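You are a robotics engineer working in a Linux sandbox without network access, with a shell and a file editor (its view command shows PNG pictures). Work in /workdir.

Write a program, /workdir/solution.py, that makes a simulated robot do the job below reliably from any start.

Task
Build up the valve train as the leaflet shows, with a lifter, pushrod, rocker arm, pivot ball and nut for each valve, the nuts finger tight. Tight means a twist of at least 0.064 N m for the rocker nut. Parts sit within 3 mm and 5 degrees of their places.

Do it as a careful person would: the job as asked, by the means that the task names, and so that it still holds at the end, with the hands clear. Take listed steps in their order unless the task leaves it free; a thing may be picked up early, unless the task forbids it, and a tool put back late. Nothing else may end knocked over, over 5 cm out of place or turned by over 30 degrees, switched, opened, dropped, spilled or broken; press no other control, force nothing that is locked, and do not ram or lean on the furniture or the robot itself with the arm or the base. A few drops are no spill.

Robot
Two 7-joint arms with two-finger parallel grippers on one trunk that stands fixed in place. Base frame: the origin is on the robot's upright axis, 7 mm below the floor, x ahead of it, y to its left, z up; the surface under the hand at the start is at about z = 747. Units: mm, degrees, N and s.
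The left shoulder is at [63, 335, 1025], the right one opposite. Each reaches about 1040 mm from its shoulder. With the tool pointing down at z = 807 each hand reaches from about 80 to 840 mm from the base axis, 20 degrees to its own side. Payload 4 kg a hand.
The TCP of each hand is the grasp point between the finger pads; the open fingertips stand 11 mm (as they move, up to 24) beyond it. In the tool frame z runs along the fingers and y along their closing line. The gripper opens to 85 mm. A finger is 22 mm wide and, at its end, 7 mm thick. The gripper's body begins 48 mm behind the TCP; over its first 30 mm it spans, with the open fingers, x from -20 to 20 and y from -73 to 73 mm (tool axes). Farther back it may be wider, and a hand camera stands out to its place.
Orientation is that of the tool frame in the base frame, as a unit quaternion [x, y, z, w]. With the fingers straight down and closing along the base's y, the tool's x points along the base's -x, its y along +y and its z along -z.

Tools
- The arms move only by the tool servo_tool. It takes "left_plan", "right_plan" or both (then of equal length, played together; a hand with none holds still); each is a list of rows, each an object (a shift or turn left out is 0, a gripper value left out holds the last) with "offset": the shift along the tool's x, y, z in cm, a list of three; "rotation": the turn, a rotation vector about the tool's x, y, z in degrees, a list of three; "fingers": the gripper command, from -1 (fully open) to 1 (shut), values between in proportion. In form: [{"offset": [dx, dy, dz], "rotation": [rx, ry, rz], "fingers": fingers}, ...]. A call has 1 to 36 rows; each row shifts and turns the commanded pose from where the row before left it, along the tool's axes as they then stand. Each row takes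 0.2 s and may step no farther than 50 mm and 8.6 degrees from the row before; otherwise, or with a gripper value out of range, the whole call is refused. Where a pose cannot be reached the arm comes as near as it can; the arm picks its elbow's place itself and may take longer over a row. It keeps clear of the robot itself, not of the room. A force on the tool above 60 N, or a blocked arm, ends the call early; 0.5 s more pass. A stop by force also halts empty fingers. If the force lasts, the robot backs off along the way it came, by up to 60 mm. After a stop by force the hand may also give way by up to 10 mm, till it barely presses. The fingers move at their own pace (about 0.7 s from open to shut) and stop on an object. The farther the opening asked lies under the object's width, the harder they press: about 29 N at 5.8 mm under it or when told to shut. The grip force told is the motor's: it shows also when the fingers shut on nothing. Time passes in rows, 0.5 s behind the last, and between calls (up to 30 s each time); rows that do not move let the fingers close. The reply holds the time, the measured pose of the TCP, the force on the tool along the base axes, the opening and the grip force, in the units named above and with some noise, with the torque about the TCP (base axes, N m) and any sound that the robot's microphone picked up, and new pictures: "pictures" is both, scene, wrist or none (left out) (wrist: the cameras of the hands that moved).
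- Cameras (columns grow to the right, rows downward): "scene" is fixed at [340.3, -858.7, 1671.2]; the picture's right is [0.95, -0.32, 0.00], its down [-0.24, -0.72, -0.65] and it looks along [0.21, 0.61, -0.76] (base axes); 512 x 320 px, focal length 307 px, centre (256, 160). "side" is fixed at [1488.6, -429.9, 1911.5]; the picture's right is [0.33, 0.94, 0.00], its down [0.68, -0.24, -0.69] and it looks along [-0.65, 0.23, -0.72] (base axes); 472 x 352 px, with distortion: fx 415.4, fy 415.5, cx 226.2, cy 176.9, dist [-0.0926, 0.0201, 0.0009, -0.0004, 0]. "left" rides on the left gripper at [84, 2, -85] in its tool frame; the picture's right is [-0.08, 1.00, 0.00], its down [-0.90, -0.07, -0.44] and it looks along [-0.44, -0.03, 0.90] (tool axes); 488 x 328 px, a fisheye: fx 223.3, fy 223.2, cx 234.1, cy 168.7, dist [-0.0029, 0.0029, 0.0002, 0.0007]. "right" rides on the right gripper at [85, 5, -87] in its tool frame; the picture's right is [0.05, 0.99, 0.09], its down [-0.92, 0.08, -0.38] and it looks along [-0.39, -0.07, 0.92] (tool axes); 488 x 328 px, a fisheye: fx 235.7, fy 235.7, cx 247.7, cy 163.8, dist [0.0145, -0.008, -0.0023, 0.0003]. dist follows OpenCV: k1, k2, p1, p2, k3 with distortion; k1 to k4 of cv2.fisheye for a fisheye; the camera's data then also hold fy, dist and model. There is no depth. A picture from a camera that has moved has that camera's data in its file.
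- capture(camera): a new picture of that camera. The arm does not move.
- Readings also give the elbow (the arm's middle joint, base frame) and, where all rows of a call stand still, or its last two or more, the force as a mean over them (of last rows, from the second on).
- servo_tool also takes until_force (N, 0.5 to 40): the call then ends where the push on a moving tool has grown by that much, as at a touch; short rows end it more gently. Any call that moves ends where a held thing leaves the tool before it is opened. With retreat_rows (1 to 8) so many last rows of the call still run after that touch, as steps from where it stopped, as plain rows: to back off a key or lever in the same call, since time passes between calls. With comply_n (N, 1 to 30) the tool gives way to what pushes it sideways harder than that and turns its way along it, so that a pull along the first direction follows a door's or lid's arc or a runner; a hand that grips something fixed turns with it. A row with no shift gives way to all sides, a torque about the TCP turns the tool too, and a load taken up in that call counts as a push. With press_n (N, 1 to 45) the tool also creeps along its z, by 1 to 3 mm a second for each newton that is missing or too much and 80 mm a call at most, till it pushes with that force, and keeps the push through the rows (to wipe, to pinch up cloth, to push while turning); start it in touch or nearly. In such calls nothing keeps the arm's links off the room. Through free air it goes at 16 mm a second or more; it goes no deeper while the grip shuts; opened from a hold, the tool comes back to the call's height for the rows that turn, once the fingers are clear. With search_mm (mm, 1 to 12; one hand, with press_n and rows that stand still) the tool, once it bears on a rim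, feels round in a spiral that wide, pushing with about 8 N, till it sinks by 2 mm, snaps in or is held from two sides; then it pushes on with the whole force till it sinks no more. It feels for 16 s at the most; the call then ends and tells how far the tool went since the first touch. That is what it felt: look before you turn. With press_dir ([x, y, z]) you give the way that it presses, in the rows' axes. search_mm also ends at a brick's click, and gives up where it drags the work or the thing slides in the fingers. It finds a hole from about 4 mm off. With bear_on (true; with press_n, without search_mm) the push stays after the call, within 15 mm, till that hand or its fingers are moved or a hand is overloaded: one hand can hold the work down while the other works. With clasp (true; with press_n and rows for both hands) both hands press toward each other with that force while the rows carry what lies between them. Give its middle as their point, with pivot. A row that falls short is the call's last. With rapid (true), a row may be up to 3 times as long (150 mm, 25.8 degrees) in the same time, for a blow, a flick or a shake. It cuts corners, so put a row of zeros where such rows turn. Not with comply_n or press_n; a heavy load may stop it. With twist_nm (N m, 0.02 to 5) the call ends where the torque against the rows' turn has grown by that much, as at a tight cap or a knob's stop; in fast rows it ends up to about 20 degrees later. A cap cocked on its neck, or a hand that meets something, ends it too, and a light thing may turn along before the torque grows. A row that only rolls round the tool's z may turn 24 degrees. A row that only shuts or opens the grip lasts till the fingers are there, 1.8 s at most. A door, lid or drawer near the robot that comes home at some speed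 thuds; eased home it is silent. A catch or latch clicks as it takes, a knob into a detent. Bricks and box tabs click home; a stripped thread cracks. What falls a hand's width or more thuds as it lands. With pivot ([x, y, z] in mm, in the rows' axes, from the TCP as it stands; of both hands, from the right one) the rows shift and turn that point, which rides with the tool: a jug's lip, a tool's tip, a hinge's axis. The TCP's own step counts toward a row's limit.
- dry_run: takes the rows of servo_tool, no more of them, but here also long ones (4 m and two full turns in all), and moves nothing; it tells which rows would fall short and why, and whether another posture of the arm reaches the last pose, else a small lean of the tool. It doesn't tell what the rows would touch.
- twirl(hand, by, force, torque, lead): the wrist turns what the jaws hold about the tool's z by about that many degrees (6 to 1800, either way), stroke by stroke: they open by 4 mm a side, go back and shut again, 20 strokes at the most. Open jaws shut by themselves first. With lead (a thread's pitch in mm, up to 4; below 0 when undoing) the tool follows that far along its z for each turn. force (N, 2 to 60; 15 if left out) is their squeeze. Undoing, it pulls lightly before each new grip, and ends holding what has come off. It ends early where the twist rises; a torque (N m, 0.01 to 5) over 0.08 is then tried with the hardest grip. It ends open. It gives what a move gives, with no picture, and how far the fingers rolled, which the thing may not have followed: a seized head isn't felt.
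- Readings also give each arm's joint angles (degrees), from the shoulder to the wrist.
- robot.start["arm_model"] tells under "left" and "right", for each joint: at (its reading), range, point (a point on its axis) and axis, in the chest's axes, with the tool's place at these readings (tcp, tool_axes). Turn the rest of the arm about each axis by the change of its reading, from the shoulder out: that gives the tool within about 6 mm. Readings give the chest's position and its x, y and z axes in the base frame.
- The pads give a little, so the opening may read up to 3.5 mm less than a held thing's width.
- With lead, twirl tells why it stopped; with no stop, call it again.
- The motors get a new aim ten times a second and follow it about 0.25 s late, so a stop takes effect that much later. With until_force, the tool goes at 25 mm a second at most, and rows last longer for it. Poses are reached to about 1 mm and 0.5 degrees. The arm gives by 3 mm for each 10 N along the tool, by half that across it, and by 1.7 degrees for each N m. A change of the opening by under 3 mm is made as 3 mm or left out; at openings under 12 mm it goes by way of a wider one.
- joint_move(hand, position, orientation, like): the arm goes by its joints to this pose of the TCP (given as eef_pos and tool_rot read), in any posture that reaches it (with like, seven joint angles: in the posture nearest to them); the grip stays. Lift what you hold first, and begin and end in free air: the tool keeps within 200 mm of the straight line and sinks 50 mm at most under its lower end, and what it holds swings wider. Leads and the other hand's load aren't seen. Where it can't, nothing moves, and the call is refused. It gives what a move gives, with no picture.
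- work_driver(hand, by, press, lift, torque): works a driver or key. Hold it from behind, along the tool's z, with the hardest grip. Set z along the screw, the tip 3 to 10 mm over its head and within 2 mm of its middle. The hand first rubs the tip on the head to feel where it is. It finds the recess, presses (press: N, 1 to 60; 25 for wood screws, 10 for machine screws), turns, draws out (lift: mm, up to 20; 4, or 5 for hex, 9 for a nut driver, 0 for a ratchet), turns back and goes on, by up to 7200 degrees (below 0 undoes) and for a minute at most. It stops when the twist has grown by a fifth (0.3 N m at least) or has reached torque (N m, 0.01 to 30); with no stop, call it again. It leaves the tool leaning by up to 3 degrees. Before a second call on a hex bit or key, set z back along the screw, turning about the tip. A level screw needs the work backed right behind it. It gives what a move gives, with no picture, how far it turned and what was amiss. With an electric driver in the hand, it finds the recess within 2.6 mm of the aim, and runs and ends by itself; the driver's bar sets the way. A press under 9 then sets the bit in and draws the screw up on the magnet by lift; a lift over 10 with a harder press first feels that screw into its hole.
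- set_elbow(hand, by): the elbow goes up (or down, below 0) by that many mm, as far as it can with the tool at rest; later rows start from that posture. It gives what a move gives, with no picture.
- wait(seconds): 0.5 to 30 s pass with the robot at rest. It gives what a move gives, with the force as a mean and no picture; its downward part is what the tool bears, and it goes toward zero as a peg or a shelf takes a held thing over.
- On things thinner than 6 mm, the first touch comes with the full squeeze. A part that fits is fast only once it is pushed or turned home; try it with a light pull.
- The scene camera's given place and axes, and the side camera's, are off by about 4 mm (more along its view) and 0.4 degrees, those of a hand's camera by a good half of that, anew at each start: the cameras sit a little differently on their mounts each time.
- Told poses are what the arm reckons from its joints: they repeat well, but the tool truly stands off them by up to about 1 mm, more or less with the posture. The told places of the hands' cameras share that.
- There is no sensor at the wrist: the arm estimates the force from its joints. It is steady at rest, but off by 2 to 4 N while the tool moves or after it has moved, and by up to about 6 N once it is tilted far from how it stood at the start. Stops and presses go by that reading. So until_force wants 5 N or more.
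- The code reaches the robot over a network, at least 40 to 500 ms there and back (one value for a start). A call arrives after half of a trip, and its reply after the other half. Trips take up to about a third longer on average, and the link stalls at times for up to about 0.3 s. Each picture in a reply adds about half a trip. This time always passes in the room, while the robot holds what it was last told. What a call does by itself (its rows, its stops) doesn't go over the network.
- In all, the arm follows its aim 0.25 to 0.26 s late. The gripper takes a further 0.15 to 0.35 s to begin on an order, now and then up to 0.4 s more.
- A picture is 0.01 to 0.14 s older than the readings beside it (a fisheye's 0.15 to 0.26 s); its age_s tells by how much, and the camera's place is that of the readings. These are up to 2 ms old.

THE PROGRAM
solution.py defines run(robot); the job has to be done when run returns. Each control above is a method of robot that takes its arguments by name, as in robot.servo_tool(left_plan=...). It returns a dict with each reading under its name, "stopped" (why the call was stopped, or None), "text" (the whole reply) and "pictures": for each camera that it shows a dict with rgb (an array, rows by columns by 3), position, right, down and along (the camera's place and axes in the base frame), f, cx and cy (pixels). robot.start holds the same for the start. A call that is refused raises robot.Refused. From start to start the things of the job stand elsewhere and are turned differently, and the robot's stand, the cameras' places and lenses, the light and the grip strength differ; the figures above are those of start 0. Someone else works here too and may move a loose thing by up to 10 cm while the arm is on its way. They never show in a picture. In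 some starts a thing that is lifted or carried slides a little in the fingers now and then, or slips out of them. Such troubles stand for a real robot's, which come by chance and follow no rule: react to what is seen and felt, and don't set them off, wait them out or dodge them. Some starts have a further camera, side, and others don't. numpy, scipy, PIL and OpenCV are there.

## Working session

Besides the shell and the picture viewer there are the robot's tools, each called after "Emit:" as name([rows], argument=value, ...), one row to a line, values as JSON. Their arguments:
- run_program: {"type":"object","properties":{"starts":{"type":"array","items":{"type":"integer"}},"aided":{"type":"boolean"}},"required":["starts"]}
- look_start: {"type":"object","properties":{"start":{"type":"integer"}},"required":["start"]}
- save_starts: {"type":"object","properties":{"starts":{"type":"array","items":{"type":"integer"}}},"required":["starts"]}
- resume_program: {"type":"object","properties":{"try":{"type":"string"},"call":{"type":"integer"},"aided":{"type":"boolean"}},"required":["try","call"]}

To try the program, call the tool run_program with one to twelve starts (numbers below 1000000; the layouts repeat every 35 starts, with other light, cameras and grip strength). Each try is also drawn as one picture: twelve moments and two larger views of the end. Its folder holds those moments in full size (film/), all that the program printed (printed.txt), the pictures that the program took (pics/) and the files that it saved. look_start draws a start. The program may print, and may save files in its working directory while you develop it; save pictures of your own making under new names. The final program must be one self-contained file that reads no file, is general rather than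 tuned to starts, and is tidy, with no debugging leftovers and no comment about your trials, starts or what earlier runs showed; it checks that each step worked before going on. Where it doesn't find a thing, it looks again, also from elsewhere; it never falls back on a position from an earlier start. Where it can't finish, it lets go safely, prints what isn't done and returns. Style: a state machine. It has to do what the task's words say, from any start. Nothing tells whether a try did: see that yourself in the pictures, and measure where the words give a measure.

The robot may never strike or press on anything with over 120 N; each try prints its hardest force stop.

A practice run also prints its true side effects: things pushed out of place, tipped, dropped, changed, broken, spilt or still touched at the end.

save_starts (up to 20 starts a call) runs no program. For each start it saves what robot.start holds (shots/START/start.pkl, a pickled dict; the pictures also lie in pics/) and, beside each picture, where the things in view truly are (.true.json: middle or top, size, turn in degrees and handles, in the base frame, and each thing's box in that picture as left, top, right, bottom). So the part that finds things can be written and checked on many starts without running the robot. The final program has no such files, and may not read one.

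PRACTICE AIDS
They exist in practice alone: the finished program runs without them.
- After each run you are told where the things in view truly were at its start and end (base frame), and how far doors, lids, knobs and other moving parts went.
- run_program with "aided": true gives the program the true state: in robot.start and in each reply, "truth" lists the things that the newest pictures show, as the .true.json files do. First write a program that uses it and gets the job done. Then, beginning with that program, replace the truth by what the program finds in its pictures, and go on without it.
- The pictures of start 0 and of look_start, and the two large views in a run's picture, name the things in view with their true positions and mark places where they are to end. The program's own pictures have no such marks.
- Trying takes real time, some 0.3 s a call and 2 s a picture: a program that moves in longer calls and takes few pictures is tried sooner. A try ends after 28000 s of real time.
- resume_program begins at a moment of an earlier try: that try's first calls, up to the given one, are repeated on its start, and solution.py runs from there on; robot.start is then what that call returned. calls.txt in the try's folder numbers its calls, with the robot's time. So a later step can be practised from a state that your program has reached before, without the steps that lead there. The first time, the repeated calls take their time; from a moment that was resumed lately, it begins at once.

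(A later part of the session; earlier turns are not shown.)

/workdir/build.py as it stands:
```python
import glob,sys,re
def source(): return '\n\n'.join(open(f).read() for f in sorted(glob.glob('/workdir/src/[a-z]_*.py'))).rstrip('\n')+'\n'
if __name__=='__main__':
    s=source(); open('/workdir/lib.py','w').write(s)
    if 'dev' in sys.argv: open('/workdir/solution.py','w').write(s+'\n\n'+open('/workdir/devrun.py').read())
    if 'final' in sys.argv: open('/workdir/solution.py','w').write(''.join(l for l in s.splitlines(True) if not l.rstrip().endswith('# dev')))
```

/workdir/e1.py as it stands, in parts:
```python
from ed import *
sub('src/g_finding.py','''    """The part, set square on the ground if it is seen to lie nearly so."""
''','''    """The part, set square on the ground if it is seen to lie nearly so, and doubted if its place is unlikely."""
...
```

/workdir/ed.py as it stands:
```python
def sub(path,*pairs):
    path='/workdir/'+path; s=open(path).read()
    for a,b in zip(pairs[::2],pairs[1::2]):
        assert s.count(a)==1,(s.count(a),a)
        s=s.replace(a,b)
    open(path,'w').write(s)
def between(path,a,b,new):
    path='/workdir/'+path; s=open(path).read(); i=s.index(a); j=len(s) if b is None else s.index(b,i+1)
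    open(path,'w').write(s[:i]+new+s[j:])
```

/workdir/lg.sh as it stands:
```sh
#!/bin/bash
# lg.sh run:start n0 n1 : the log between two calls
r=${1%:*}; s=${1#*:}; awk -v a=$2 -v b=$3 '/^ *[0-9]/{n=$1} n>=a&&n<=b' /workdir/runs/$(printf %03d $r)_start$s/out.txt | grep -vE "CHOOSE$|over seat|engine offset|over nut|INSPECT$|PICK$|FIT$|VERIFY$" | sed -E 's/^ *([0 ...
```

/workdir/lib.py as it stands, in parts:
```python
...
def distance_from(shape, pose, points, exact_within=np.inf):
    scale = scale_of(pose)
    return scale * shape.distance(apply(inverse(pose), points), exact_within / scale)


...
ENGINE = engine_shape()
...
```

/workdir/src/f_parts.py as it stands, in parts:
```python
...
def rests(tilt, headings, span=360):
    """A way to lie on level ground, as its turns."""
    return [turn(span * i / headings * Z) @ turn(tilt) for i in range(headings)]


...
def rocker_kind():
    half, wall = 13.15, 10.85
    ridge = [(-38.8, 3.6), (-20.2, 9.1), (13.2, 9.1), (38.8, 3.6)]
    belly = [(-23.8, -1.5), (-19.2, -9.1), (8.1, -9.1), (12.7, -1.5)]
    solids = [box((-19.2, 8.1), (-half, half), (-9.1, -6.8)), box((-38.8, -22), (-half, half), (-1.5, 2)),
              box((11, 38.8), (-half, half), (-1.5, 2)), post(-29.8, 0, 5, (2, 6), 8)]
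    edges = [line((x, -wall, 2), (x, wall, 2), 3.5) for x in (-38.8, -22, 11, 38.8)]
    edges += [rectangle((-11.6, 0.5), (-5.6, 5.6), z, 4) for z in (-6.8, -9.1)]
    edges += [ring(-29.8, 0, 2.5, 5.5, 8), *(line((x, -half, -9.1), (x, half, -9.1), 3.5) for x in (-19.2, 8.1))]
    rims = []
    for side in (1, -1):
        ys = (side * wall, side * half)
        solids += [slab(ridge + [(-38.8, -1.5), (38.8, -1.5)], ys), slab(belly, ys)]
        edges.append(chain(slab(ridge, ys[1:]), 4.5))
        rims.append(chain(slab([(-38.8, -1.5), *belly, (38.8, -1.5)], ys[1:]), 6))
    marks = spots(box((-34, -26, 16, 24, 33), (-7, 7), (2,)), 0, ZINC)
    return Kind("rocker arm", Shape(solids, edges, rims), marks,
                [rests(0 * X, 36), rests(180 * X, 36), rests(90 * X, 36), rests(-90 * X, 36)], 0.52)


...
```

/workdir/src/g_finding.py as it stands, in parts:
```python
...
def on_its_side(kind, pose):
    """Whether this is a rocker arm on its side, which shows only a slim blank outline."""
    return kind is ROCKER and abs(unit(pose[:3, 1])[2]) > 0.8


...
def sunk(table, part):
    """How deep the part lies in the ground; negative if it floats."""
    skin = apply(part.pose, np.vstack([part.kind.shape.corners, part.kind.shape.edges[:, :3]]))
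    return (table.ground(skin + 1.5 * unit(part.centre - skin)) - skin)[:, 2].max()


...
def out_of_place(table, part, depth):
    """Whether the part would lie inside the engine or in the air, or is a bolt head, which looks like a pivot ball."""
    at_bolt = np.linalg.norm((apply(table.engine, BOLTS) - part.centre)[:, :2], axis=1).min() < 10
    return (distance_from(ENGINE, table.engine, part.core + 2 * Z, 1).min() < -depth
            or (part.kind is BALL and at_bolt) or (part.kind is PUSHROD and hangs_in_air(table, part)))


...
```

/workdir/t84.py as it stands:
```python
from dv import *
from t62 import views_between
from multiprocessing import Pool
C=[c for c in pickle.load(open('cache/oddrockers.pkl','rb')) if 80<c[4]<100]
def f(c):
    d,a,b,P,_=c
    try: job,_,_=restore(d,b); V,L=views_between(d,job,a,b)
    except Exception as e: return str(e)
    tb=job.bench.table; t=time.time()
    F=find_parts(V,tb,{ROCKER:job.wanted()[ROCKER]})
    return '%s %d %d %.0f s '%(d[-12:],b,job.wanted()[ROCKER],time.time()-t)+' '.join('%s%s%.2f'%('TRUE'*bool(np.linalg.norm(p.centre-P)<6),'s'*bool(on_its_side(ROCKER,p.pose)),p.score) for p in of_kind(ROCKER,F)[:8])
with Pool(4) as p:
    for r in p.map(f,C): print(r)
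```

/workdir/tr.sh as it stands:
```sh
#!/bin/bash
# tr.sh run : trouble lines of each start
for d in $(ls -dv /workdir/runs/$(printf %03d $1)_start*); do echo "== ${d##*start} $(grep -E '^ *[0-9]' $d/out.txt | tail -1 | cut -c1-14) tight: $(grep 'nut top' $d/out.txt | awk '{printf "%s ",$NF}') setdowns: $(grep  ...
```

View /workdir/v/a.png

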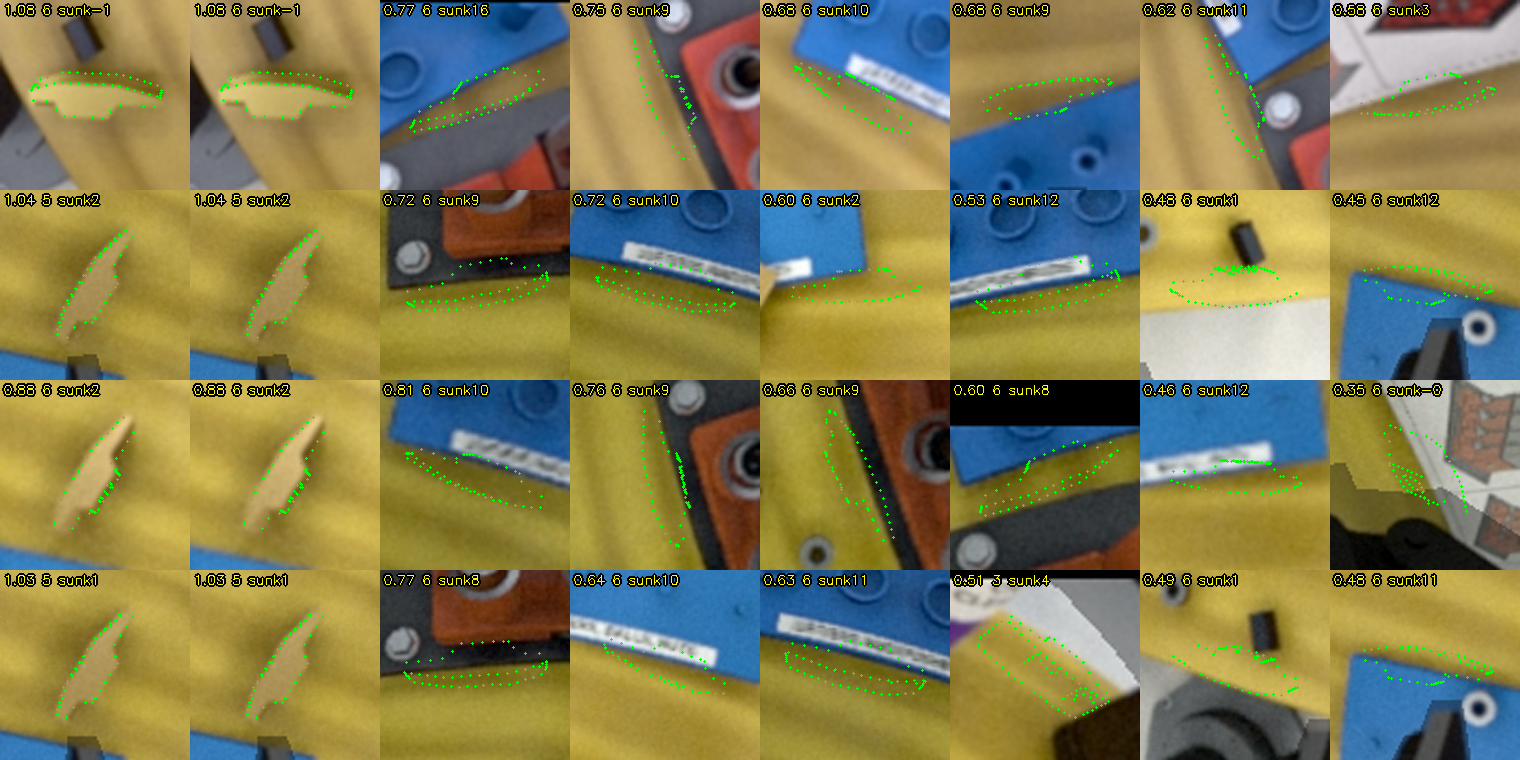

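```bash
cd /workdir && python - <<'E'
from ed import sub
sub('src/g_finding.py','''    """Whether the part would lie inside the engine or in the air, or is a bolt head, which looks like a pivot ball."""
''','''    """Whether the part would lie inside something or in the air, or is a bolt head, which looks like a pivot ball."""
''','''    return (distance_from(ENGINE, table.engine, part.core + 2 * Z, 1).min() < -depth
''','''    return (distance_from(ENGINE, table.engine, part.core + 2 * Z, 1).min() < -depth
            or (on_its_side(part.kind, part.pose) and sunk(table, part) > depth + 3)
''')
sub('src/f_parts.py','rests(90 * X, 36), rests(-90 * X, 36)','rests(90 * X, 36) + rests(-90 * X, 36)')
E
sed -i 's/Pool(4)/Pool(2)/' t84.py; python t84.py
```

```text
list index out of range
s/023_start5 906 2 38 s 1.10 TRUEs1.08 s0.58 0.43 0.39 0.38
045_start112 1055 3 48 s 1.10 TRUEs1.04 0.72 s0.63 s0.60 0.43 0.42 0.39
045_start112 1219 1 51 s TRUEs0.87 s0.65 0.49 0.40 0.38 0.38 s0.35
045_start112 1328 1 47 s TRUEs1.03 s0.66 s0.57 s0.51 0.45 0.41 0.36
045_start112 1492 1 49 s TRUEs0.98 s0.65 s0.53 s0.52 0.49 0.39 0.39
045_start112 1678 1 47 s TRUEs1.03 s0.67 s0.56 s0.48 s0.46 0.38
```

```bash
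cd /workdir && echo "045_start112 988" > resume.txt && python build.py dev && ls stop.txt inject.json 2>&1 | head; sed -n 985,990p runs/045_start112/calls.txt | cut -c1-120
```

```text
ls: cannot access 'stop.txt': No such file or directory
ls: cannot access 'inject.json': No such file or directory
985 2199.2 s servo_tool
986 2199.9 s servo_tool
987 2201.6 s servo_tool
988 2202.8 s servo_tool
989 2204.5 s servo_tool
990 2208.7 s joint_move
```

Emit:
resume_program(try="045_start112", call=988, aided=true)

```text
start 112: the program ran to its end; ended at 4295 s after 669 calls; force stops 0; side effects: none; picture: runs/046_start112/film.png
truly, at the start (base frame, mm): hydraulic lifter middle [567.0, -16.0, 785.0], turned -132.0 degrees; pushrod middle [696.0, 206.0, 835.0], turned -92.0 degrees; pressed rocker arm middle [815.0, -302.0, 759.0], turned -31.0 degrees; pivot ball middle [402.0, -284.0, 756.0], turned -133.0 degrees; hydraulic lifter middle [493.0, -47.0, 761.0], turned -99.0 degrees; pushrod middle [694.0, 153.0, 835.0], turned -92.0 degrees; pressed rocker arm middle [421.0, -474.0, 765.0], turned -134.0 degrees; pivot ball middle [464.0, -411.0, 766.0], turned 80.0 degrees; hydraulic lifter middle [714.0, 177.0, 787.0], turned -11.0 degrees; pushrod middle [691.0, 100.0, 835.0], turned -92.0 degrees; pressed rocker arm middle [500.0, -644.0, 759.0], turned -148.0 degrees; pivot ball middle [655.0, -466.0, 766.0], turned -74.0 degrees; hydraulic lifter middle [486.0, 111.0, 776.0], turned 50.0 degrees; pushrod middle [689.0, 47.0, 835.0], turned -92.0 degrees; pressed rocker arm middle [658.0, -565.0, 770.0], turned -175.0 degrees; pivot ball middle [477.0, -155.0, 756.0], turned -111.0 degrees
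truly, at the end (base frame, mm): hydraulic lifter middle [569.0, -72.0, 806.0], turned -2.0 degrees; pushrod middle [588.0, -74.0, 896.0], turned 8.0 degrees; pressed rocker arm middle [637.0, -80.0, 969.0], turned -98.0 degrees; pivot ball middle [625.0, -135.0, 969.0], turned 53.0 degrees; hydraulic lifter middle [562.0, -127.0, 806.0], turned 134.0 degrees; pushrod middle [567.0, -244.0, 897.0], turned -62.0 degrees; pressed rocker arm middle [631.0, -135.0, 969.0], turned -97.0 degrees; pivot ball middle [632.0, -80.0, 969.0], turned 126.0 degrees; hydraulic lifter middle [548.0, -242.0, 806.0], turned 26.0 degrees; pushrod middle [574.0, -190.0, 896.0], turned -98.0 degrees; pressed rocker arm middle [617.0, -251.0, 969.0], turned -97.0 degrees; pivot ball middle [617.0, -195.0, 969.0], turned 156.0 degrees; hydraulic lifter middle [554.0, -188.0, 806.0], turned -146.0 degrees; pushrod middle [581.0, -129.0, 897.0], turned -91.0 degrees; pressed rocker arm middle [624.0, -196.0, 969.0], turned -97.0 degrees; pivot ball middle [611.0, -250.0, 969.0], turned -165.0 degrees
```

```bash
cd /workdir; ./tr.sh 46 140; ./lg.sh 46:112 988 1230 150 | grep -v "seated\|touch" | head -50; tail -2 runs/046_start112/out.txt
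```

```text
== 112 1652 4284 123  tight: -0.6 -0.1 -0.5 -0.2  setdowns: 1
   1265 FIT: the right hand fell short: stopped in row 2 (right hand): the held thing left the tool; the commanded pose is now the measured one
988 SURVEY
1041 blot 9 [ 432.7 -532.3 749.4]
1041 found [('piv', 0.69), ('roc', 0.63), ('piv', 0.62), ('piv', 0.5), ('roc', 0.5), ('piv', 0.46), ('roc', 0.44), ('roc', 0.4), ('roc', 0.4), ('roc',
1041 RECOUNT
1069 inspect rocker arm [ 722. -546.9 763.6] 0.94 [(([-0.4, -0.4, 1.1]), 0.97)]
1069 plan r c42 p+26 r21 w23 o16 vNone
1072 hover [ 0.6 0.8 -0. ] 0.84
1079 gap 18.9 of 22.7 [ 0.4 -2. -1.3]
1080 SET_DOWN
1100 inspect rocker arm [ 479.8 -668.4 768.2] 0.70 [(([-4.9, -7.4, -8.6]), 1.35)]
1100 plan r c5 p+5 r-2 w28 o16 v1
1104 hover [ 0.3 0.1 -0. ] 1.44
1108 gap 27.5 of 27.6 [ 1.6 -0.7 -0.8]
1116 in hand [-0. 1.8] 1.25 1.30
1119 lowered [ 0.7 -0.2 4.2] [-0.5 -1.7 0. ]
1128 inspect rocker arm [ 421.3 -475.5 764.2] 0.88 [(([-0. , 0.8, 0.9]), 1.42)]
1128 plan r c26 p+0 r-23 w28 o16 v2
1133 hover [-0.1 0.2 0. ] 1.43
1141 gap 27.5 of 27.6 [-0.9 -1.5 -2.3]
1152 in hand [0.6 4.5] -2.5 1.13
1156 lowered [ 0. -0.1 4.7] [ 0.1 0.1 -0.5]
1165 inspect rocker arm [ 816.5 -301.5 759.6] 0.90 [(([-1.7, -0.6, -0.2]), 1.22)]
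1165 plan r c8 p+25 r-1 w28 o16 v3
1169 hover [ 0.4 -0. 0. ] 1.13
1175 gap 27.5 of 27.6 [ 0.2 -3.1 1.2]
1181 in hand [-0. 0.] 0.0 1.19
1184 lowered [-0.9 0.3 3.1] [-1.2 -0.8 4.1]
1194 inspect pivot ball [ 402. -284.1 755.2] 0.98 [(([-0.3, 0.6, 0. ]), 1.12)]
1194 ends 1.04 2
1194 plan r c2 p-15 r0 w20 o15 v2
1198 hover [-0.1 -0.1 0. ] 1.03
1204 gap 20.4 of 20.5 [-1.6 -3.5 -1.2]
1213 in hand [-0. 0.] -1.25 0.87
1215 lowered [ 0.6 -0.1 -0.1] [-1.4 -0.5 -0.9]
1227 inspect pivot ball [ 477.4 -154.2 755.2] 1.02 [(([-0.2, 0.1, -0. ]), 1.16)]
1227 ends 1.06 2
1227 plan r c1 p+0 r-0 w20 o15 v0
1652 4284 123  FINISH
Done: every part is in its place, and every nut is down and finger tight
```

Emit:
run_program(starts=[118,119,120,121,122,123,124,125,126,127,128,130], aided=true)

```text
start 118: the program ran to its end; ended at 2408 s after 864 calls; force stops 0; side effects: none; picture: runs/047_start118/film.png
truly, at the start (base frame, mm): hydraulic lifter middle [616.0, 350.0, 773.0], turned -47.0 degrees; pushrod middle [724.0, 387.0, 820.0], turned -89.0 degrees; pressed rocker arm middle [892.0, -217.0, 746.0], turned 12.0 degrees; pivot ball middle [544.0, -90.0, 743.0], turned 7.0 degrees; hydraulic lifter middle [780.0, 325.0, 763.0], turned -1.0 degrees; pushrod middle [725.0, 335.0, 820.0], turned -89.0 degrees; pressed rocker arm middle [613.0, -244.0, 757.0], turned -172.0 degrees; pivot ball middle [500.0, -24.0, 743.0], turned 89.0 degrees; hydraulic lifter middle [565.0, -17.0, 763.0], turned -89.0 degrees; pushrod middle [725.0, 283.0, 820.0], turned -89.0 degrees; pressed rocker arm middle [645.0, -429.0, 746.0], turned 131.0 degrees; pivot ball middle [689.0, -350.0, 753.0], turned -147.0 degrees; hydraulic lifter middle [522.0, 68.0, 763.0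], turned -24.0 degrees; pushrod middle [726.0, 230.0, 820.0], turned -89.0 degrees; pressed rocker arm middle [702.0, -205.0, 757.0], turned 1.0 degrees; pivot ball middle [769.0, -405.0, 746.0], turned -115.0 degrees
truly, at the end (base frame, mm): hydraulic lifter middle [623.0, -97.0, 792.0], turned -10.0 degrees; pushrod middle [643.0, 17.0, 881.0], turned -120.0 degrees; pressed rocker arm middle [693.0, 17.0, 953.0], turned -90.0 degrees; pivot ball middle [687.0, 17.0, 952.0], turned 2.0 degrees; hydraulic lifter middle [624.0, -43.0, 792.0], turned 28.0 degrees; pushrod middle [644.0, 72.0, 881.0], turned -118.0 degrees; pressed rocker arm middle [693.0, -44.0, 953.0], turned -91.0 degrees; pivot ball middle [687.0, -44.0, 952.0], turned -132.0 degrees; hydraulic lifter middle [625.0, 72.0, 792.0], turned -84.0 degrees; pushrod middle [643.0, -43.0, 881.0], turned -110.0 degrees; pressed rocker arm middle [693.0, -97.0, 953.0], turned -91.0 degrees; pivot ball middle [686.0, -97.0, 952.0], turned -120.0 degrees; hydraulic lifter middle [625.0, 17.0, 792.0], turned 116.0 degrees; pushrod middle [642.0, -98.0, 881.0], turned -103.0 degrees; pressed rocker arm middle [694.0, 72.0, 953.0], turned -91.0 degrees; pivot ball middle [687.0, 72.0, 952.0], turned -38.0 degrees

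start 119: the program ran to its end; ended at 3035 s after 1217 calls; force stops 0; side effects: none; picture: runs/047_start119/film.png
truly, at the start (base frame, mm): hydraulic lifter middle [489.0, 112.0, 766.0], turned -3.0 degrees; pushrod middle [709.0, 246.0, 826.0], turned -105.0 degrees; pressed rocker arm middle [487.0, -260.0, 749.0], turned -60.0 degrees; pivot ball middle [664.0, -248.0, 754.0], turned -48.0 degrees; hydraulic lifter middle [463.0, -128.0, 766.0], turned 145.0 degrees; pushrod middle [695.0, 194.0, 826.0], turned -105.0 degrees; pressed rocker arm middle [489.0, -439.0, 750.0], turned 125.0 degrees; pivot ball middle [813.0, -52.0, 745.0], turned -144.0 degrees; hydraulic lifter middle [435.0, 84.0, 766.0], turned 140.0 degrees; pushrod middle [682.0, 142.0, 826.0], turned -105.0 degrees; pressed rocker arm middle [536.0, -565.0, 749.0], turned -125.0 degrees; pivot ball middle [592.0, -325.0, 756.0], turned 26.0 degrees; hydraulic lifter middle [609.0, 21.0, 775.0], turned 111.0 degrees; pushrod middle [668.0, 90.0, 826.0], turned -105.0 degrees; pressed rocker arm middle [872.0, -323.0, 749.0], turned 179.0 degrees; pivot ball middle [686.0, -604.0, 745.0], turned -17.0 degrees
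truly, at the end (base frame, mm): hydraulic lifter middle [589.0, -156.0, 796.0], turned -139.0 degrees; pushrod middle [614.0, -209.0, 888.0], turned -6.0 degrees; pressed rocker arm middle [644.0, -31.0, 962.0], turned -84.0 degrees; pivot ball middle [640.0, -30.0, 962.0], turned 179.0 degrees; hydraulic lifter middle [595.0, -211.0, 796.0], turned -165.0 degrees; pushrod middle [595.0, -36.0, 888.0], turned -124.0 degrees; pressed rocker arm middle [658.0, -148.0, 963.0], turned -84.0 degrees; pivot ball middle [646.0, -87.0, 962.0], turned 171.0 degrees; hydraulic lifter middle [582.0, -94.0, 796.0], turned -28.0 degrees; pushrod middle [601.0, -92.0, 888.0], turned -113.0 degrees; pressed rocker arm middle [665.0, -203.0, 963.0], turned -84.0 degrees; pivot ball middle [654.0, -149.0, 962.0], turned 56.0 degrees; hydraulic lifter middle [575.0, -38.0, 796.0], turned -138.0 degrees; pushrod middle [608.0, -153.0, 889.0], turned -106.0 degrees; pressed rocker arm middle [652.0, -86.0, 963.0], turned -84.0 degrees; pivot ball middle [659.0, -205.0, 962.0], turned 35.0 degrees

start 120: the program ran to its end; ended at 2555 s after 902 calls; force stops 0; side effects: none; picture: runs/047_start120/film.png
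truly, at the start (base frame, mm): hydraulic lifter middle [576.0, 263.0, 761.0], turned -90.0 degrees; pushrod middle [535.0, 362.0, 813.0], turned -104.0 degrees; pressed rocker arm middle [623.0, 144.0, 746.0], turned -82.0 degrees; hydraulic lifter middle [595.0, 196.0, 761.0], turned -80.0 degrees; pushrod middle [523.0, 316.0, 813.0], turned -104.0 degrees; pressed rocker arm middle [306.0, -58.0, 746.0], turned -148.0 degrees; pivot ball middle [331.0, -154.0, 742.0], turned 42.0 degrees; hydraulic lifter middle [551.0, 490.0, 761.0], turned -166.0 degrees; pushrod middle [512.0, 270.0, 813.0], turned -104.0 degrees; pressed rocker arm middle [600.0, -425.0, 746.0], turned -167.0 degrees; pivot ball middle [372.0, -61.0, 742.0], turned -55.0 degrees; hydraulic lifter middle [329.0, 154.0, 761.0], turned -94.0 degrees; pushrod middle [500.0, 224.0, 813.0], turned -104.0 degrees; pressed rocker arm middle [309.0, -256.0, 746.0], turned 23.0 degrees; pivot ball middle [481.0, -191.0, 752.0], turned -146.0 degrees; rocker nut middle [382.0, 34.0, 745.0], turned -109.0 degrees
truly, at the end (base frame, mm): hydraulic lifter middle [452.0, 2.0, 787.0], turned 165.0 degrees; pushrod middle [467.0, -48.0, 868.0], turned 86.0 degrees; pressed rocker arm middle [518.0, 55.0, 934.0], turned -93.0 degrees; pivot ball middle [512.0, 54.0, 933.0], turned -115.0 degrees; hydraulic lifter middle [455.0, 58.0, 787.0], turned 23.0 degrees; pushrod middle [470.0, 2.0, 868.0], turned 88.0 degrees; pressed rocker arm middle [521.0, 104.0, 934.0], turned -93.0 degrees; pivot ball middle [509.0, -1.0, 933.0], turned 109.0 degrees; hydraulic lifter middle [450.0, -47.0, 787.0], turned -75.0 degrees; pushrod middle [472.0, 56.0, 868.0], turned 105.0 degrees; pressed rocker arm middle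 [511.0, -49.0, 934.0], turned -93.0 degrees; pivot ball middle [514.0, 104.0, 933.0], turned 66.0 degrees; hydraulic lifter middle [457.0, 107.0, 787.0], turned 154.0 degrees; pushrod middle [474.0, 106.0, 868.0], turned -107.0 degrees; pressed rocker arm middle [516.0, -1.0, 934.0], turned -92.0 degrees; rocker nut middle [512.0, 55.0, 951.0], turned -99.0 degrees

start 121: the program ran to its end; ended at 2626 s after 824 calls; force stops 0; side effects: none; picture: runs/047_start121/film.png
truly, at the start (base frame, mm): hydraulic lifter middle [412.0, 224.0, 771.0], turned -109.0 degrees; pushrod middle [559.0, 146.0, 827.0], turned -81.0 degrees; pressed rocker arm middle [517.0, -419.0, 765.0], turned -119.0 degrees; pivot ball middle [446.0, -580.0, 761.0], turned 33.0 degrees; hydraulic lifter middle [304.0, -111.0, 771.0], turned 157.0 degrees; pushrod middle [567.0, 95.0, 827.0], turned -81.0 degrees; pressed rocker arm middle [327.0, -344.0, 754.0], turned -89.0 degrees; pivot ball middle [404.0, -226.0, 759.0], turned -49.0 degrees; hydraulic lifter middle [393.0, 91.0, 771.0], turned 31.0 degrees; pushrod middle [575.0, 44.0, 827.0], turned -81.0 degrees; pressed rocker arm middle [341.0, -686.0, 754.0], turned -75.0 degrees; pivot ball middle [344.0, -454.0, 751.0], turned -35.0 degrees; hydraulic lifter middle [646.0, -235.0, 771.0], turned 98.0 degrees; pushrod middle [590.0, -13.0, 827.0], turned -141.0 degrees; pressed rocker arm middle [584.0, -604.0, 765.0], turned 39.0 degrees; pivot ball middle [455.0, -360.0, 759.0], turned -180.0 degrees
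truly, at the end (base frame, mm): hydraulic lifter middle [440.0, -184.0, 800.0], turned 122.0 degrees; pushrod middle [461.0, -132.0, 887.0], turned -103.0 degrees; pressed rocker arm middle [507.0, -187.0, 958.0], turned -92.0 degrees; pivot ball middle [497.0, -300.0, 957.0], turned 17.0 degrees; hydraulic lifter middle [437.0, -244.0, 800.0], turned -26.0 degrees; pushrod middle [458.0, -185.0, 887.0], turned -108.0 degrees; pressed rocker arm middle [511.0, -133.0, 958.0], turned -92.0 degrees; hydraulic lifter middle [435.0, -297.0, 800.0], turned 144.0 degrees; pushrod middle [456.0, -244.0, 887.0], turned -103.0 degrees; pressed rocker arm middle [503.0, -300.0, 958.0], turned -93.0 degrees; pivot ball middle [499.0, -246.0, 957.0], turned 73.0 degrees; hydraulic lifter middle [442.0, -130.0, 800.0], turned -78.0 degrees; pushrod middle [453.0, -297.0, 887.0], turned 48.0 degrees; pressed rocker arm middle [503.0, -246.0, 958.0], turned -92.0 degrees; pivot ball middle [502.0, -187.0, 957.0], turned -109.0 degrees; rocker nut middle [502.0, -187.0, 976.0], turned -100.0 degrees

start 122: the program ran to its end; ended at 4236 s after 1772 calls; force stops 0; side effects: none; picture: runs/047_start122/film.png
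truly, at the start (base frame, mm): hydraulic lifter middle [316.0, 3.0, 761.0], turned 59.0 degrees; pushrod middle [445.0, 296.0, 819.0], turned -91.0 degrees; pressed rocker arm middle [495.0, -194.0, 752.0], turned 88.0 degrees; pivot ball middle [320.0, -53.0, 740.0], turned -141.0 degrees; hydraulic lifter middle [472.0, 281.0, 771.0], turned -126.0 degrees; pushrod middle [444.0, 243.0, 819.0], turned -91.0 degrees; pressed rocker arm middle [278.0, -232.0, 743.0], turned -168.0 degrees; pivot ball middle [476.0, -400.0, 750.0], turned -29.0 degrees; hydraulic lifter middle [519.0, 231.0, 761.0], turned 173.0 degrees; pushrod middle [443.0, 189.0, 819.0], turned -91.0 degrees; pressed rocker arm middle [290.0, -123.0, 743.0], turned -40.0 degrees; pivot ball middle [623.0, -85.0, 740.0], turned -38.0 degrees; hydraulic lifter middle [327.0, 311.0, 771.0], turned -159.0 degrees; pushrod middle [441.0, 136.0, 819.0], turned -91.0 degrees; pressed rocker arm middle [473.0, -510.0, 743.0], turned 141.0 degrees; pivot ball middle [318.0, -368.0, 743.0], turned 135.0 degrees
truly, at the end (base frame, mm): hydraulic lifter middle [419.0, -82.0, 790.0], turned 76.0 degrees; pushrod middle [445.0, 296.0, 819.0], turned -91.0 degrees; pressed rocker arm middle [495.0, -194.0, 752.0], turned 88.0 degrees; pivot ball middle [320.0, -53.0, 740.0], turned -141.0 degrees; hydraulic lifter middle [417.0, -138.0, 790.0], turned 55.0 degrees; pushrod middle [444.0, 243.0, 819.0], turned -91.0 degrees; pressed rocker arm middle [278.0, -232.0, 743.0], turned -168.0 degrees; pivot ball middle [476.0, -400.0, 750.0], turned -29.0 degrees; hydraulic lifter middle [653.0, 139.0, 760.0], turned 110.0 degrees; pushrod middle [443.0, 190.0, 819.0], turned -91.0 degrees; pressed rocker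 arm middle [290.0, -123.0, 743.0], turned -40.0 degrees; pivot ball middle [623.0, -85.0, 740.0], turned -38.0 degrees; hydraulic lifter middle [421.0, -21.0, 790.0], turned -156.0 degrees; pushrod middle [441.0, 136.0, 819.0], turned -91.0 degrees; pressed rocker arm middle [473.0, -510.0, 743.0], turned 141.0 degrees; pivot ball middle [318.0, -368.0, 743.0], turned 135.0 degrees

start 123: the program ran to its end; ended at 2633 s after 833 calls; force stops 0; side effects: none; picture: runs/047_start123/film.png
truly, at the start (base frame, mm): hydraulic lifter middle [476.0, 177.0, 773.0], turned 152.0 degrees; pushrod middle [550.0, 375.0, 831.0], turned -103.0 degrees; pressed rocker arm middle [418.0, -345.0, 766.0], turned 45.0 degrees; pivot ball middle [486.0, 127.0, 760.0], turned 150.0 degrees; hydraulic lifter middle [316.0, 315.0, 773.0], turned 92.0 degrees; pushrod middle [538.0, 324.0, 831.0], turned -103.0 degrees; pressed rocker arm middle [475.0, -248.0, 766.0], turned -127.0 degrees; pivot ball middle [401.0, 47.0, 756.0], turned 88.0 degrees; hydraulic lifter middle [520.0, 396.0, 783.0], turned 88.0 degrees; pushrod middle [525.0, 272.0, 831.0], turned -103.0 degrees; pressed rocker arm middle [543.0, -177.0, 766.0], turned 33.0 degrees; pivot ball middle [600.0, -274.0, 762.0], turned 15.0 degrees; hydraulic lifter middle [546.0, 173.0, 773.0], turned 82.0 degrees; pushrod middle [513.0, 221.0, 831.0], turned -103.0 degrees; pressed rocker arm middle [629.0, -326.0, 766.0], turned -82.0 degrees; pivot ball middle [660.0, -460.0, 752.0], turned 24.0 degrees
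truly, at the end (base frame, mm): hydraulic lifter middle [458.0, -44.0, 802.0], turned 127.0 degrees; pushrod middle [477.0, -43.0, 893.0], turned 102.0 degrees; pressed rocker arm middle [523.0, 23.0, 965.0], turned -85.0 degrees; hydraulic lifter middle [463.0, -99.0, 802.0], turned -31.0 degrees; pushrod middle [482.0, -98.0, 893.0], turned 88.0 degrees; pressed rocker arm middle [528.0, -38.0, 965.0], turned -85.0 degrees; pivot ball middle [516.0, 22.0, 965.0], turned -122.0 degrees; hydraulic lifter middle [453.0, 17.0, 802.0], turned 174.0 degrees; pushrod middle [472.0, 19.0, 893.0], turned 113.0 degrees; pressed rocker arm middle [518.0, 78.0, 965.0], turned -85.0 degrees; pivot ball middle [526.0, -93.0, 965.0], turned 77.0 degrees; hydraulic lifter middle [448.0, 71.0, 802.0], turned -132.0 degrees; pushrod middle [467.0, 74.0, 893.0], turned 94.0 degrees; pressed rocker arm middle [532.0, -93.0, 965.0], turned -85.0 degrees; pivot ball middle [522.0, -39.0, 965.0], turned 68.0 degrees; rocker nut middle [512.0, 77.0, 984.0], turned 91.0 degrees

start 124: the program ran to its end; ended at 2793 s after 900 calls; force stops 0; side effects: none; picture: runs/047_start124/film.png
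truly, at the start (base frame, mm): hydraulic lifter middle [397.0, 119.0, 771.0], turned 53.0 degrees; pushrod middle [572.0, 470.0, 822.0], turned -84.0 degrees; pressed rocker arm middle [541.0, -355.0, 756.0], turned 68.0 degrees; pivot ball middle [324.0, 69.0, 753.0], turned 73.0 degrees; hydraulic lifter middle [384.0, 308.0, 771.0], turned 134.0 degrees; pushrod middle [577.0, 424.0, 822.0], turned -84.0 degrees; pressed rocker arm middle [322.0, -290.0, 756.0], turned -120.0 degrees; pivot ball middle [372.0, 72.0, 753.0], turned -90.0 degrees; hydraulic lifter middle [699.0, 95.0, 771.0], turned -19.0 degrees; pushrod middle [582.0, 378.0, 822.0], turned -84.0 degrees; pressed rocker arm middle [493.0, -144.0, 766.0], turned 38.0 degrees; pivot ball middle [515.0, -63.0, 753.0], turned -175.0 degrees; hydraulic lifter middle [405.0, 414.0, 771.0], turned 56.0 degrees; pushrod middle [587.0, 331.0, 822.0], turned -84.0 degrees; pressed rocker arm middle [637.0, -240.0, 756.0], turned 121.0 degrees; pivot ball middle [559.0, -37.0, 760.0], turned -153.0 degrees
truly, at the end (base frame, mm): hydraulic lifter middle [492.0, 181.0, 797.0], turned 43.0 degrees; pushrod middle [494.0, 29.0, 877.0], turned 86.0 degrees; pressed rocker arm middle [542.0, 74.0, 941.0], turned -96.0 degrees; pivot ball middle [538.0, 73.0, 940.0], turned -140.0 degrees; hydraulic lifter middle [487.0, 132.0, 797.0], turned -93.0 degrees; pushrod middle [499.0, 77.0, 877.0], turned 73.0 degrees; pressed rocker arm middle [548.0, 127.0, 941.0], turned -96.0 degrees; pivot ball middle [534.0, 25.0, 940.0], turned -129.0 degrees; hydraulic lifter middle [482.0, 79.0, 797.0], turned -68.0 degrees; pushrod middle [504.0, 131.0, 877.0], turned -111.0 degrees; pressed rocker arm middle [554.0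, 175.0, 941.0], turned -95.0 degrees; pivot ball middle [543.0, 127.0, 940.0], turned 76.0 degrees; hydraulic lifter middle [477.0, 30.0, 797.0], turned -68.0 degrees; pushrod middle [508.0, 179.0, 877.0], turned -100.0 degrees; pressed rocker arm middle [540.0, 25.0, 941.0], turned -96.0 degrees; pivot ball middle [547.0, 176.0, 940.0], turned 100.0 degrees

start 125: the program ran to its end; ended at 3392 s after 1251 calls; force stops 0; side effects: none; picture: runs/047_start125/film.png
truly, at the start (base frame, mm): hydraulic lifter middle [378.0, 421.0, 773.0], turned -119.0 degrees; pushrod middle [476.0, 307.0, 826.0], turned -72.0 degrees; pressed rocker arm middle [314.0, -224.0, 758.0], turned -31.0 degrees; pivot ball middle [412.0, -258.0, 764.0], turned -153.0 degrees; hydraulic lifter middle [363.0, -27.0, 773.0], turned 47.0 degrees; pushrod middle [492.0, 260.0, 826.0], turned -72.0 degrees; pressed rocker arm middle [309.0, -495.0, 758.0], turned 139.0 degrees; pivot ball middle [293.0, -301.0, 754.0], turned -154.0 degrees; hydraulic lifter middle [484.0, 409.0, 773.0], turned -131.0 degrees; pushrod middle [507.0, 214.0, 826.0], turned -72.0 degrees; pressed rocker arm middle [658.0, -204.0, 758.0], turned 61.0 degrees; pivot ball middle [514.0, -200.0, 762.0], turned -45.0 degrees; hydraulic lifter middle [315.0, -151.0, 773.0], turned 65.0 degrees; pushrod middle [522.0, 168.0, 826.0], turned -72.0 degrees; pressed rocker arm middle [451.0, -504.0, 758.0], turned -66.0 degrees; pivot ball middle [528.0, -397.0, 764.0], turned -169.0 degrees
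truly, at the end (base frame, mm): hydraulic lifter middle [441.0, -87.0, 800.0], turned 11.0 degrees; pushrod middle [463.0, -33.0, 883.0], turned -106.0 degrees; pressed rocker arm middle [509.0, -36.0, 950.0], turned -95.0 degrees; pivot ball middle [504.0, -36.0, 949.0], turned -163.0 degrees; hydraulic lifter middle [437.0, -138.0, 800.0], turned 83.0 degrees; pushrod middle [468.0, 17.0, 883.0], turned -158.0 degrees; pressed rocker arm middle [501.0, -143.0, 950.0], turned -95.0 degrees; pivot ball middle [499.0, -93.0, 949.0], turned -171.0 degrees; hydraulic lifter middle [446.0, -31.0, 800.0], turned 167.0 degrees; pushrod middle [454.0, -139.0, 883.0], turned -95.0 degrees; pressed rocker arm middle [512.0, 14.0, 950.0], turned -95.0 degrees; pivot ball middle [508.0, 14.0, 949.0], turned -148.0 degrees; hydraulic lifter middle [450.0, 19.0, 800.0], turned -106.0 degrees; pushrod middle [458.0, -89.0, 883.0], turned -89.0 degrees; pressed rocker arm middle [504.0, -93.0, 950.0], turned -95.0 degrees; pivot ball middle [495.0, -143.0, 949.0], turned -117.0 degrees

start 126: the program ran to its end; ended at 2818 s after 940 calls; force stops 0; side effects: none; picture: runs/047_start126/film.png
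truly, at the start (base frame, mm): hydraulic lifter middle [495.0, -3.0, 780.0], turned -177.0 degrees; pushrod middle [396.0, 219.0, 827.0], turned -94.0 degrees; pressed rocker arm middle [299.0, -487.0, 765.0], turned 84.0 degrees; pivot ball middle [672.0, -442.0, 752.0], turned -176.0 degrees; hydraulic lifter middle [568.0, 165.0, 771.0], turned -131.0 degrees; pushrod middle [392.0, 168.0, 827.0], turned -94.0 degrees; pressed rocker arm middle [479.0, -301.0, 763.0], turned 124.0 degrees; pivot ball middle [398.0, -14.0, 760.0], turned -57.0 degrees; hydraulic lifter middle [629.0, -117.0, 771.0], turned -168.0 degrees; pushrod middle [389.0, 118.0, 827.0], turned -94.0 degrees; pressed rocker arm middle [477.0, -590.0, 755.0], turned -112.0 degrees; pivot ball middle [308.0, -163.0, 752.0], turned 127.0 degrees; hydraulic lifter middle [558.0, 104.0, 771.0], turned 4.0 degrees; pushrod middle [385.0, 67.0, 827.0], turned -94.0 degrees; pressed rocker arm middle [315.0, -562.0, 765.0], turned -28.0 degrees; pivot ball middle [333.0, -284.0, 752.0], turned -152.0 degrees
truly, at the end (base frame, mm): hydraulic lifter middle [414.0, -66.0, 800.0], turned -102.0 degrees; pushrod middle [432.0, -67.0, 886.0], turned 87.0 degrees; pressed rocker arm middle [481.0, -70.0, 955.0], turned -93.0 degrees; pivot ball middle [465.0, -232.0, 955.0], turned 136.0 degrees; hydraulic lifter middle [405.0, -229.0, 800.0], turned 104.0 degrees; pushrod middle [423.0, -230.0, 886.0], turned -106.0 degrees; pressed rocker arm middle [476.0, -122.0, 955.0], turned -94.0 degrees; hydraulic lifter middle [407.0, -176.0, 800.0], turned -81.0 degrees; pushrod middle [429.0, -119.0, 886.0], turned -93.0 degrees; pressed rocker arm middle [471.0, -233.0, 955.0], turned -93.0 degrees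; pivot ball middle [472.0, -122.0, 955.0], turned 59.0 degrees; hydraulic lifter middle [411.0, -118.0, 800.0], turned 38.0 degrees; pushrod middle [426.0, -178.0, 886.0], turned -109.0 degrees; pressed rocker arm middle [474.0, -180.0, 955.0], turned -94.0 degrees; pivot ball middle [468.0, -180.0, 954.0], turned 133.0 degrees; rocker nut middle [465.0, -233.0, 973.0], turned -126.0 degrees

start 127: the program ran to its end; ended at 2586 s after 958 calls; force stops 0; side effects: none; picture: runs/047_start127/film.png
truly, at the start (base frame, mm): hydraulic lifter middle [567.0, 39.0, 770.0], turned 121.0 degrees; pushrod middle [471.0, 180.0, 823.0], turned -93.0 degrees; pressed rocker arm middle [761.0, -533.0, 754.0], turned 153.0 degrees; pivot ball middle [435.0, -530.0, 751.0], turned 178.0 degrees; hydraulic lifter middle [612.0, 180.0, 770.0], turned 175.0 degrees; pushrod middle [468.0, 132.0, 823.0], turned -93.0 degrees; pressed rocker arm middle [812.0, -411.0, 754.0], turned -79.0 degrees; pivot ball middle [351.0, -205.0, 751.0], turned 128.0 degrees; hydraulic lifter middle [494.0, 250.0, 770.0], turned 12.0 degrees; pushrod middle [466.0, 84.0, 823.0], turned -93.0 degrees; pressed rocker arm middle [421.0, -196.0, 754.0], turned 10.0 degrees; pivot ball middle [516.0, -307.0, 759.0], turned 1.0 degrees; hydraulic lifter middle [640.0, 22.0, 770.0], turned 22.0 degrees; pushrod middle [464.0, 36.0, 823.0], turned -93.0 degrees; pressed rocker arm middle [578.0, -352.0, 764.0], turned -50.0 degrees; pivot ball middle [384.0, -376.0, 751.0], turned 167.0 degrees
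truly, at the end (base frame, mm):

start 128: the program ran to its end; ended at 2213 s after 793 calls; force stops 0; side effects: none; picture: runs/047_start128/film.png
truly, at the start (base frame, mm): hydraulic lifter middle [687.0, 170.0, 755.0], turned 100.0 degrees; pushrod middle [645.0, 115.0, 808.0], turned -80.0 degrees; pressed rocker arm middle [738.0, -334.0, 740.0], turned 7.0 degrees; pivot ball middle [402.0, -453.0, 736.0], turned -83.0 degrees; hydraulic lifter middle [540.0, 106.0, 765.0], turned -92.0 degrees; pushrod middle [653.0, 68.0, 808.0], turned -80.0 degrees; pressed rocker arm middle [718.0, -430.0, 740.0], turned 100.0 degrees; pivot ball middle [445.0, -363.0, 736.0], turned 21.0 degrees; hydraulic lifter middle [499.0, -12.0, 755.0], turned 82.0 degrees; pushrod middle [661.0, 21.0, 808.0], turned -80.0 degrees; pressed rocker arm middle [519.0, -365.0, 746.0], turned -51.0 degrees; pivot ball middle [574.0, -661.0, 736.0], turned 158.0 degrees; hydraulic lifter middle [435.0, 68.0, 755.0], turned 176.0 degrees; pushrod middle [670.0, -26.0, 808.0], turned -80.0 degrees; pressed rocker arm middle [753.0, -547.0, 740.0], turned 6.0 degrees; pivot ball middle [650.0, -680.0, 736.0], turned -6.0 degrees
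truly, at the end (base frame, mm): hydraulic lifter middle [537.0, -189.0, 782.0], turned -179.0 degrees; pushrod middle [558.0, -141.0, 864.0], turned -110.0 degrees; pressed rocker arm middle [600.0, -193.0, 930.0], turned -94.0 degrees; pivot ball middle [594.0, -193.0, 929.0], turned -148.0 degrees; hydraulic lifter middle [540.0, -139.0, 782.0], turned 8.0 degrees; pushrod middle [554.0, -191.0, 864.0], turned -108.0 degrees; pressed rocker arm middle [602.0, -143.0, 930.0], turned -94.0 degrees; pivot ball middle [598.0, -143.0, 929.0], turned 16.0 degrees; hydraulic lifter middle [529.0, -294.0, 782.0], turned -30.0 degrees; pushrod middle [547.0, -295.0, 864.0], turned -123.0 degrees; pressed rocker arm middle [596.0, -249.0, 930.0], turned -94.0 degrees; pivot ball middle [591.0, -249.0, 929.0], turned 163.0 degrees; hydraulic lifter middle [533.0, -244.0, 782.0], turned 102.0 degrees; pushrod middle [550.0, -246.0, 864.0], turned -109.0 degrees; pressed rocker arm middle [592.0, -298.0, 930.0], turned -94.0 degrees; rocker nut middle [598.0, -143.0, 947.0], turned 172.0 degrees

start 130: the program ran to its end; ended at 2324 s after 775 calls; force stops 0; side effects: none; picture: runs/047_start130/film.png
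truly, at the start (base frame, mm): hydraulic lifter middle [273.0, 149.0, 766.0], turned 159.0 degrees; pushrod middle [506.0, 386.0, 820.0], turned -105.0 degrees; pressed rocker arm middle [650.0, -58.0, 751.0], turned -50.0 degrees; pivot ball middle [358.0, -179.0, 757.0], turned 111.0 degrees; hydraulic lifter middle [336.0, 170.0, 766.0], turned 82.0 degrees; pushrod middle [493.0, 339.0, 820.0], turned -105.0 degrees; pressed rocker arm middle [286.0, -247.0, 751.0], turned -159.0 degrees; pivot ball middle [589.0, -133.0, 747.0], turned 38.0 degrees; hydraulic lifter middle [626.0, 336.0, 766.0], turned 149.0 degrees; pushrod middle [481.0, 291.0, 820.0], turned -105.0 degrees; pressed rocker arm middle [366.0, -443.0, 751.0], turned 150.0 degrees; pivot ball middle [385.0, -91.0, 755.0], turned -143.0 degrees; hydraulic lifter middle [546.0, 255.0, 766.0], turned -64.0 degrees; pushrod middle [469.0, 244.0, 820.0], turned -105.0 degrees; pressed rocker arm middle [524.0, -321.0, 761.0], turned 162.0 degrees; pivot ball middle [351.0, -125.0, 757.0], turned -36.0 degrees
truly, at the end (base frame, mm): hydraulic lifter middle [404.0, 124.0, 794.0], turned -11.0 degrees; pushrod middle [421.0, -36.0, 878.0], turned 108.0 degrees; pressed rocker arm middle [469.0, 122.0, 945.0], turned -91.0 degrees; pivot ball middle [462.0, -36.0, 944.0], turned -74.0 degrees; hydraulic lifter middle [404.0, 73.0, 794.0], turned -101.0 degrees; pushrod middle [421.0, 16.0, 878.0], turned 95.0 degrees; pressed rocker arm middle [469.0, 15.0, 945.0], turned -90.0 degrees; pivot ball middle [462.0, 15.0, 944.0], turned 160.0 degrees; hydraulic lifter middle [403.0, -36.0, 794.0], turned -147.0 degrees; pushrod middle [421.0, 72.0, 878.0], turned 116.0 degrees; pressed rocker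 arm middle [467.0, -36.0, 945.0], turned -90.0 degrees; pivot ball middle [463.0, 123.0, 944.0], turned -25.0 degrees; hydraulic lifter middle [403.0, 15.0, 794.0], turned 26.0 degrees; pushrod middle [422.0, 123.0, 878.0], turned 90.0 degrees; pressed rocker arm middle [467.0, 72.0, 945.0], turned -90.0 degrees; pivot ball middle [463.0, 72.0, 944.0], turned -3.0 degrees
```

```bash
cd /workdir; python ok.py 47 | cut -c1-150; ./tr.sh 47 90 | grep -v "held thing\|hand fell short: stopped" | head -60
```

```text
118 worst 1.7 OK slips
119 worst 1.7 OK slips 76:[-90  28 166] 431:[-103  310  219]
120 worst 1.9 OK slips
121 worst 1.7 OK slips
122 worst 1.8 ['lifter3 unseen', 'pushrod0 unseen', 'pushrod1 unseen', 'pushrod2 unseen', 'pushrod3 unseen', 'rocker arm0 unseen', 'rocker arm1 unseen
123 worst 1.2 OK slips
124 worst 1.8 OK slips
125 worst 1.8 OK slips 73:[-166  473  136] 365:[-41 323 186] 559:[ -12 -443   76] 560:[ -12 -443   75] 976:[-138 -324   48]
126 worst 2.1 OK slips 137:[ 70 257 330]
127 worst 1.7 OK slips 441:[-141  -17  172]
128 worst 1.5 OK slips
130 worst 1.6 OK slips
== 118  861 2401 110  tight: -1.4 -0.5 -0.7 -0.6  setdowns: 2
== 119 1212 3025 216  tight: -0.7 -0.7 -0.8 -1.0  setdowns: 4
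   257 PICK: the lifter is no longer where it was
   909 FIT: the pivot ball does not show in the fingers as it was taken
== 120  897 2544 124  tight: -1.6 0.0 -0.2 -1.3  setdowns: 2
   677 FIT: the nut does not go down into its place
   685 FIT: the nut has turned in the fingers
   698 FIT: the nut does not go down into its place
   710 FIT: the nut does not go down into its place
== 121  819 2614 113  tight: -0.1 0.1 0.1 -0.3  setdowns: 0
   367 PICK: the fingers met something above the rocker arm
   436 PICK: the rocker arm is no longer where it was
== 122 1768 4226 511  tight:  setdowns: 0
   959 PICK: the fingers stand 0 mm apart on a part 23 mm wide
   1096 PICK: the fingers stand 0 mm apart on a part 23 mm wide
   1128 PICK: the fingers stand 0 mm apart on a part 23 mm wide
   1273 PICK: the lifter is no longer where it was
   1312 PICK: the lifter is no longer where it was
   1339 PICK: the lifter is no longer where it was
   1371 PICK: the lifter is no longer where it was
   1504 PICK: the fingers stand 0 mm apart on a part 26 mm wide
   1553 PICK: the fingers stand 0 mm apart on a part 25 mm wide
   1606 PICK: the fingers stand 0 mm apart on a part 23 mm wide
   1765 PICK: the fingers stand 0 mm apart on a part 23 mm wide
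   ND  1 x lifter not put on 4 x pushrod not put on 4 x rocker arm not put on 4 x pivot ball not put on 4 x nut not put on 4 x rocker arm not seen square under a tight nut
== 123  828 2620 110  tight: -0.8 -1.0 -0.8 -0.8  setdowns: 1
== 124  897 2785 173  tight: -0.3 -0.1 -0.0 -0.2  setdowns: 1
== 125 1246 3380 195  tight: -0.4 -0.3 -0.2 -0.2  setdowns: 1
   957 PICK: the fingers met something above the nut
== 126  935 2805 149  tight: -0.4 -0.6 -0.3 -0.5  setdowns: 1
== 127  953 2576 178  tight: -0.4 -0.2 -0.3 -0.3  setdowns: 1
   360 PICK: the rocker arm is no longer where it was
== 128  788 2202 100  tight: -0.9 -1.1 -1.2 -1.1  setdowns: 0
== 130  769 2311  83  tight: -0.9 -1.0 -1.0 -0.7  setdowns: 0
```

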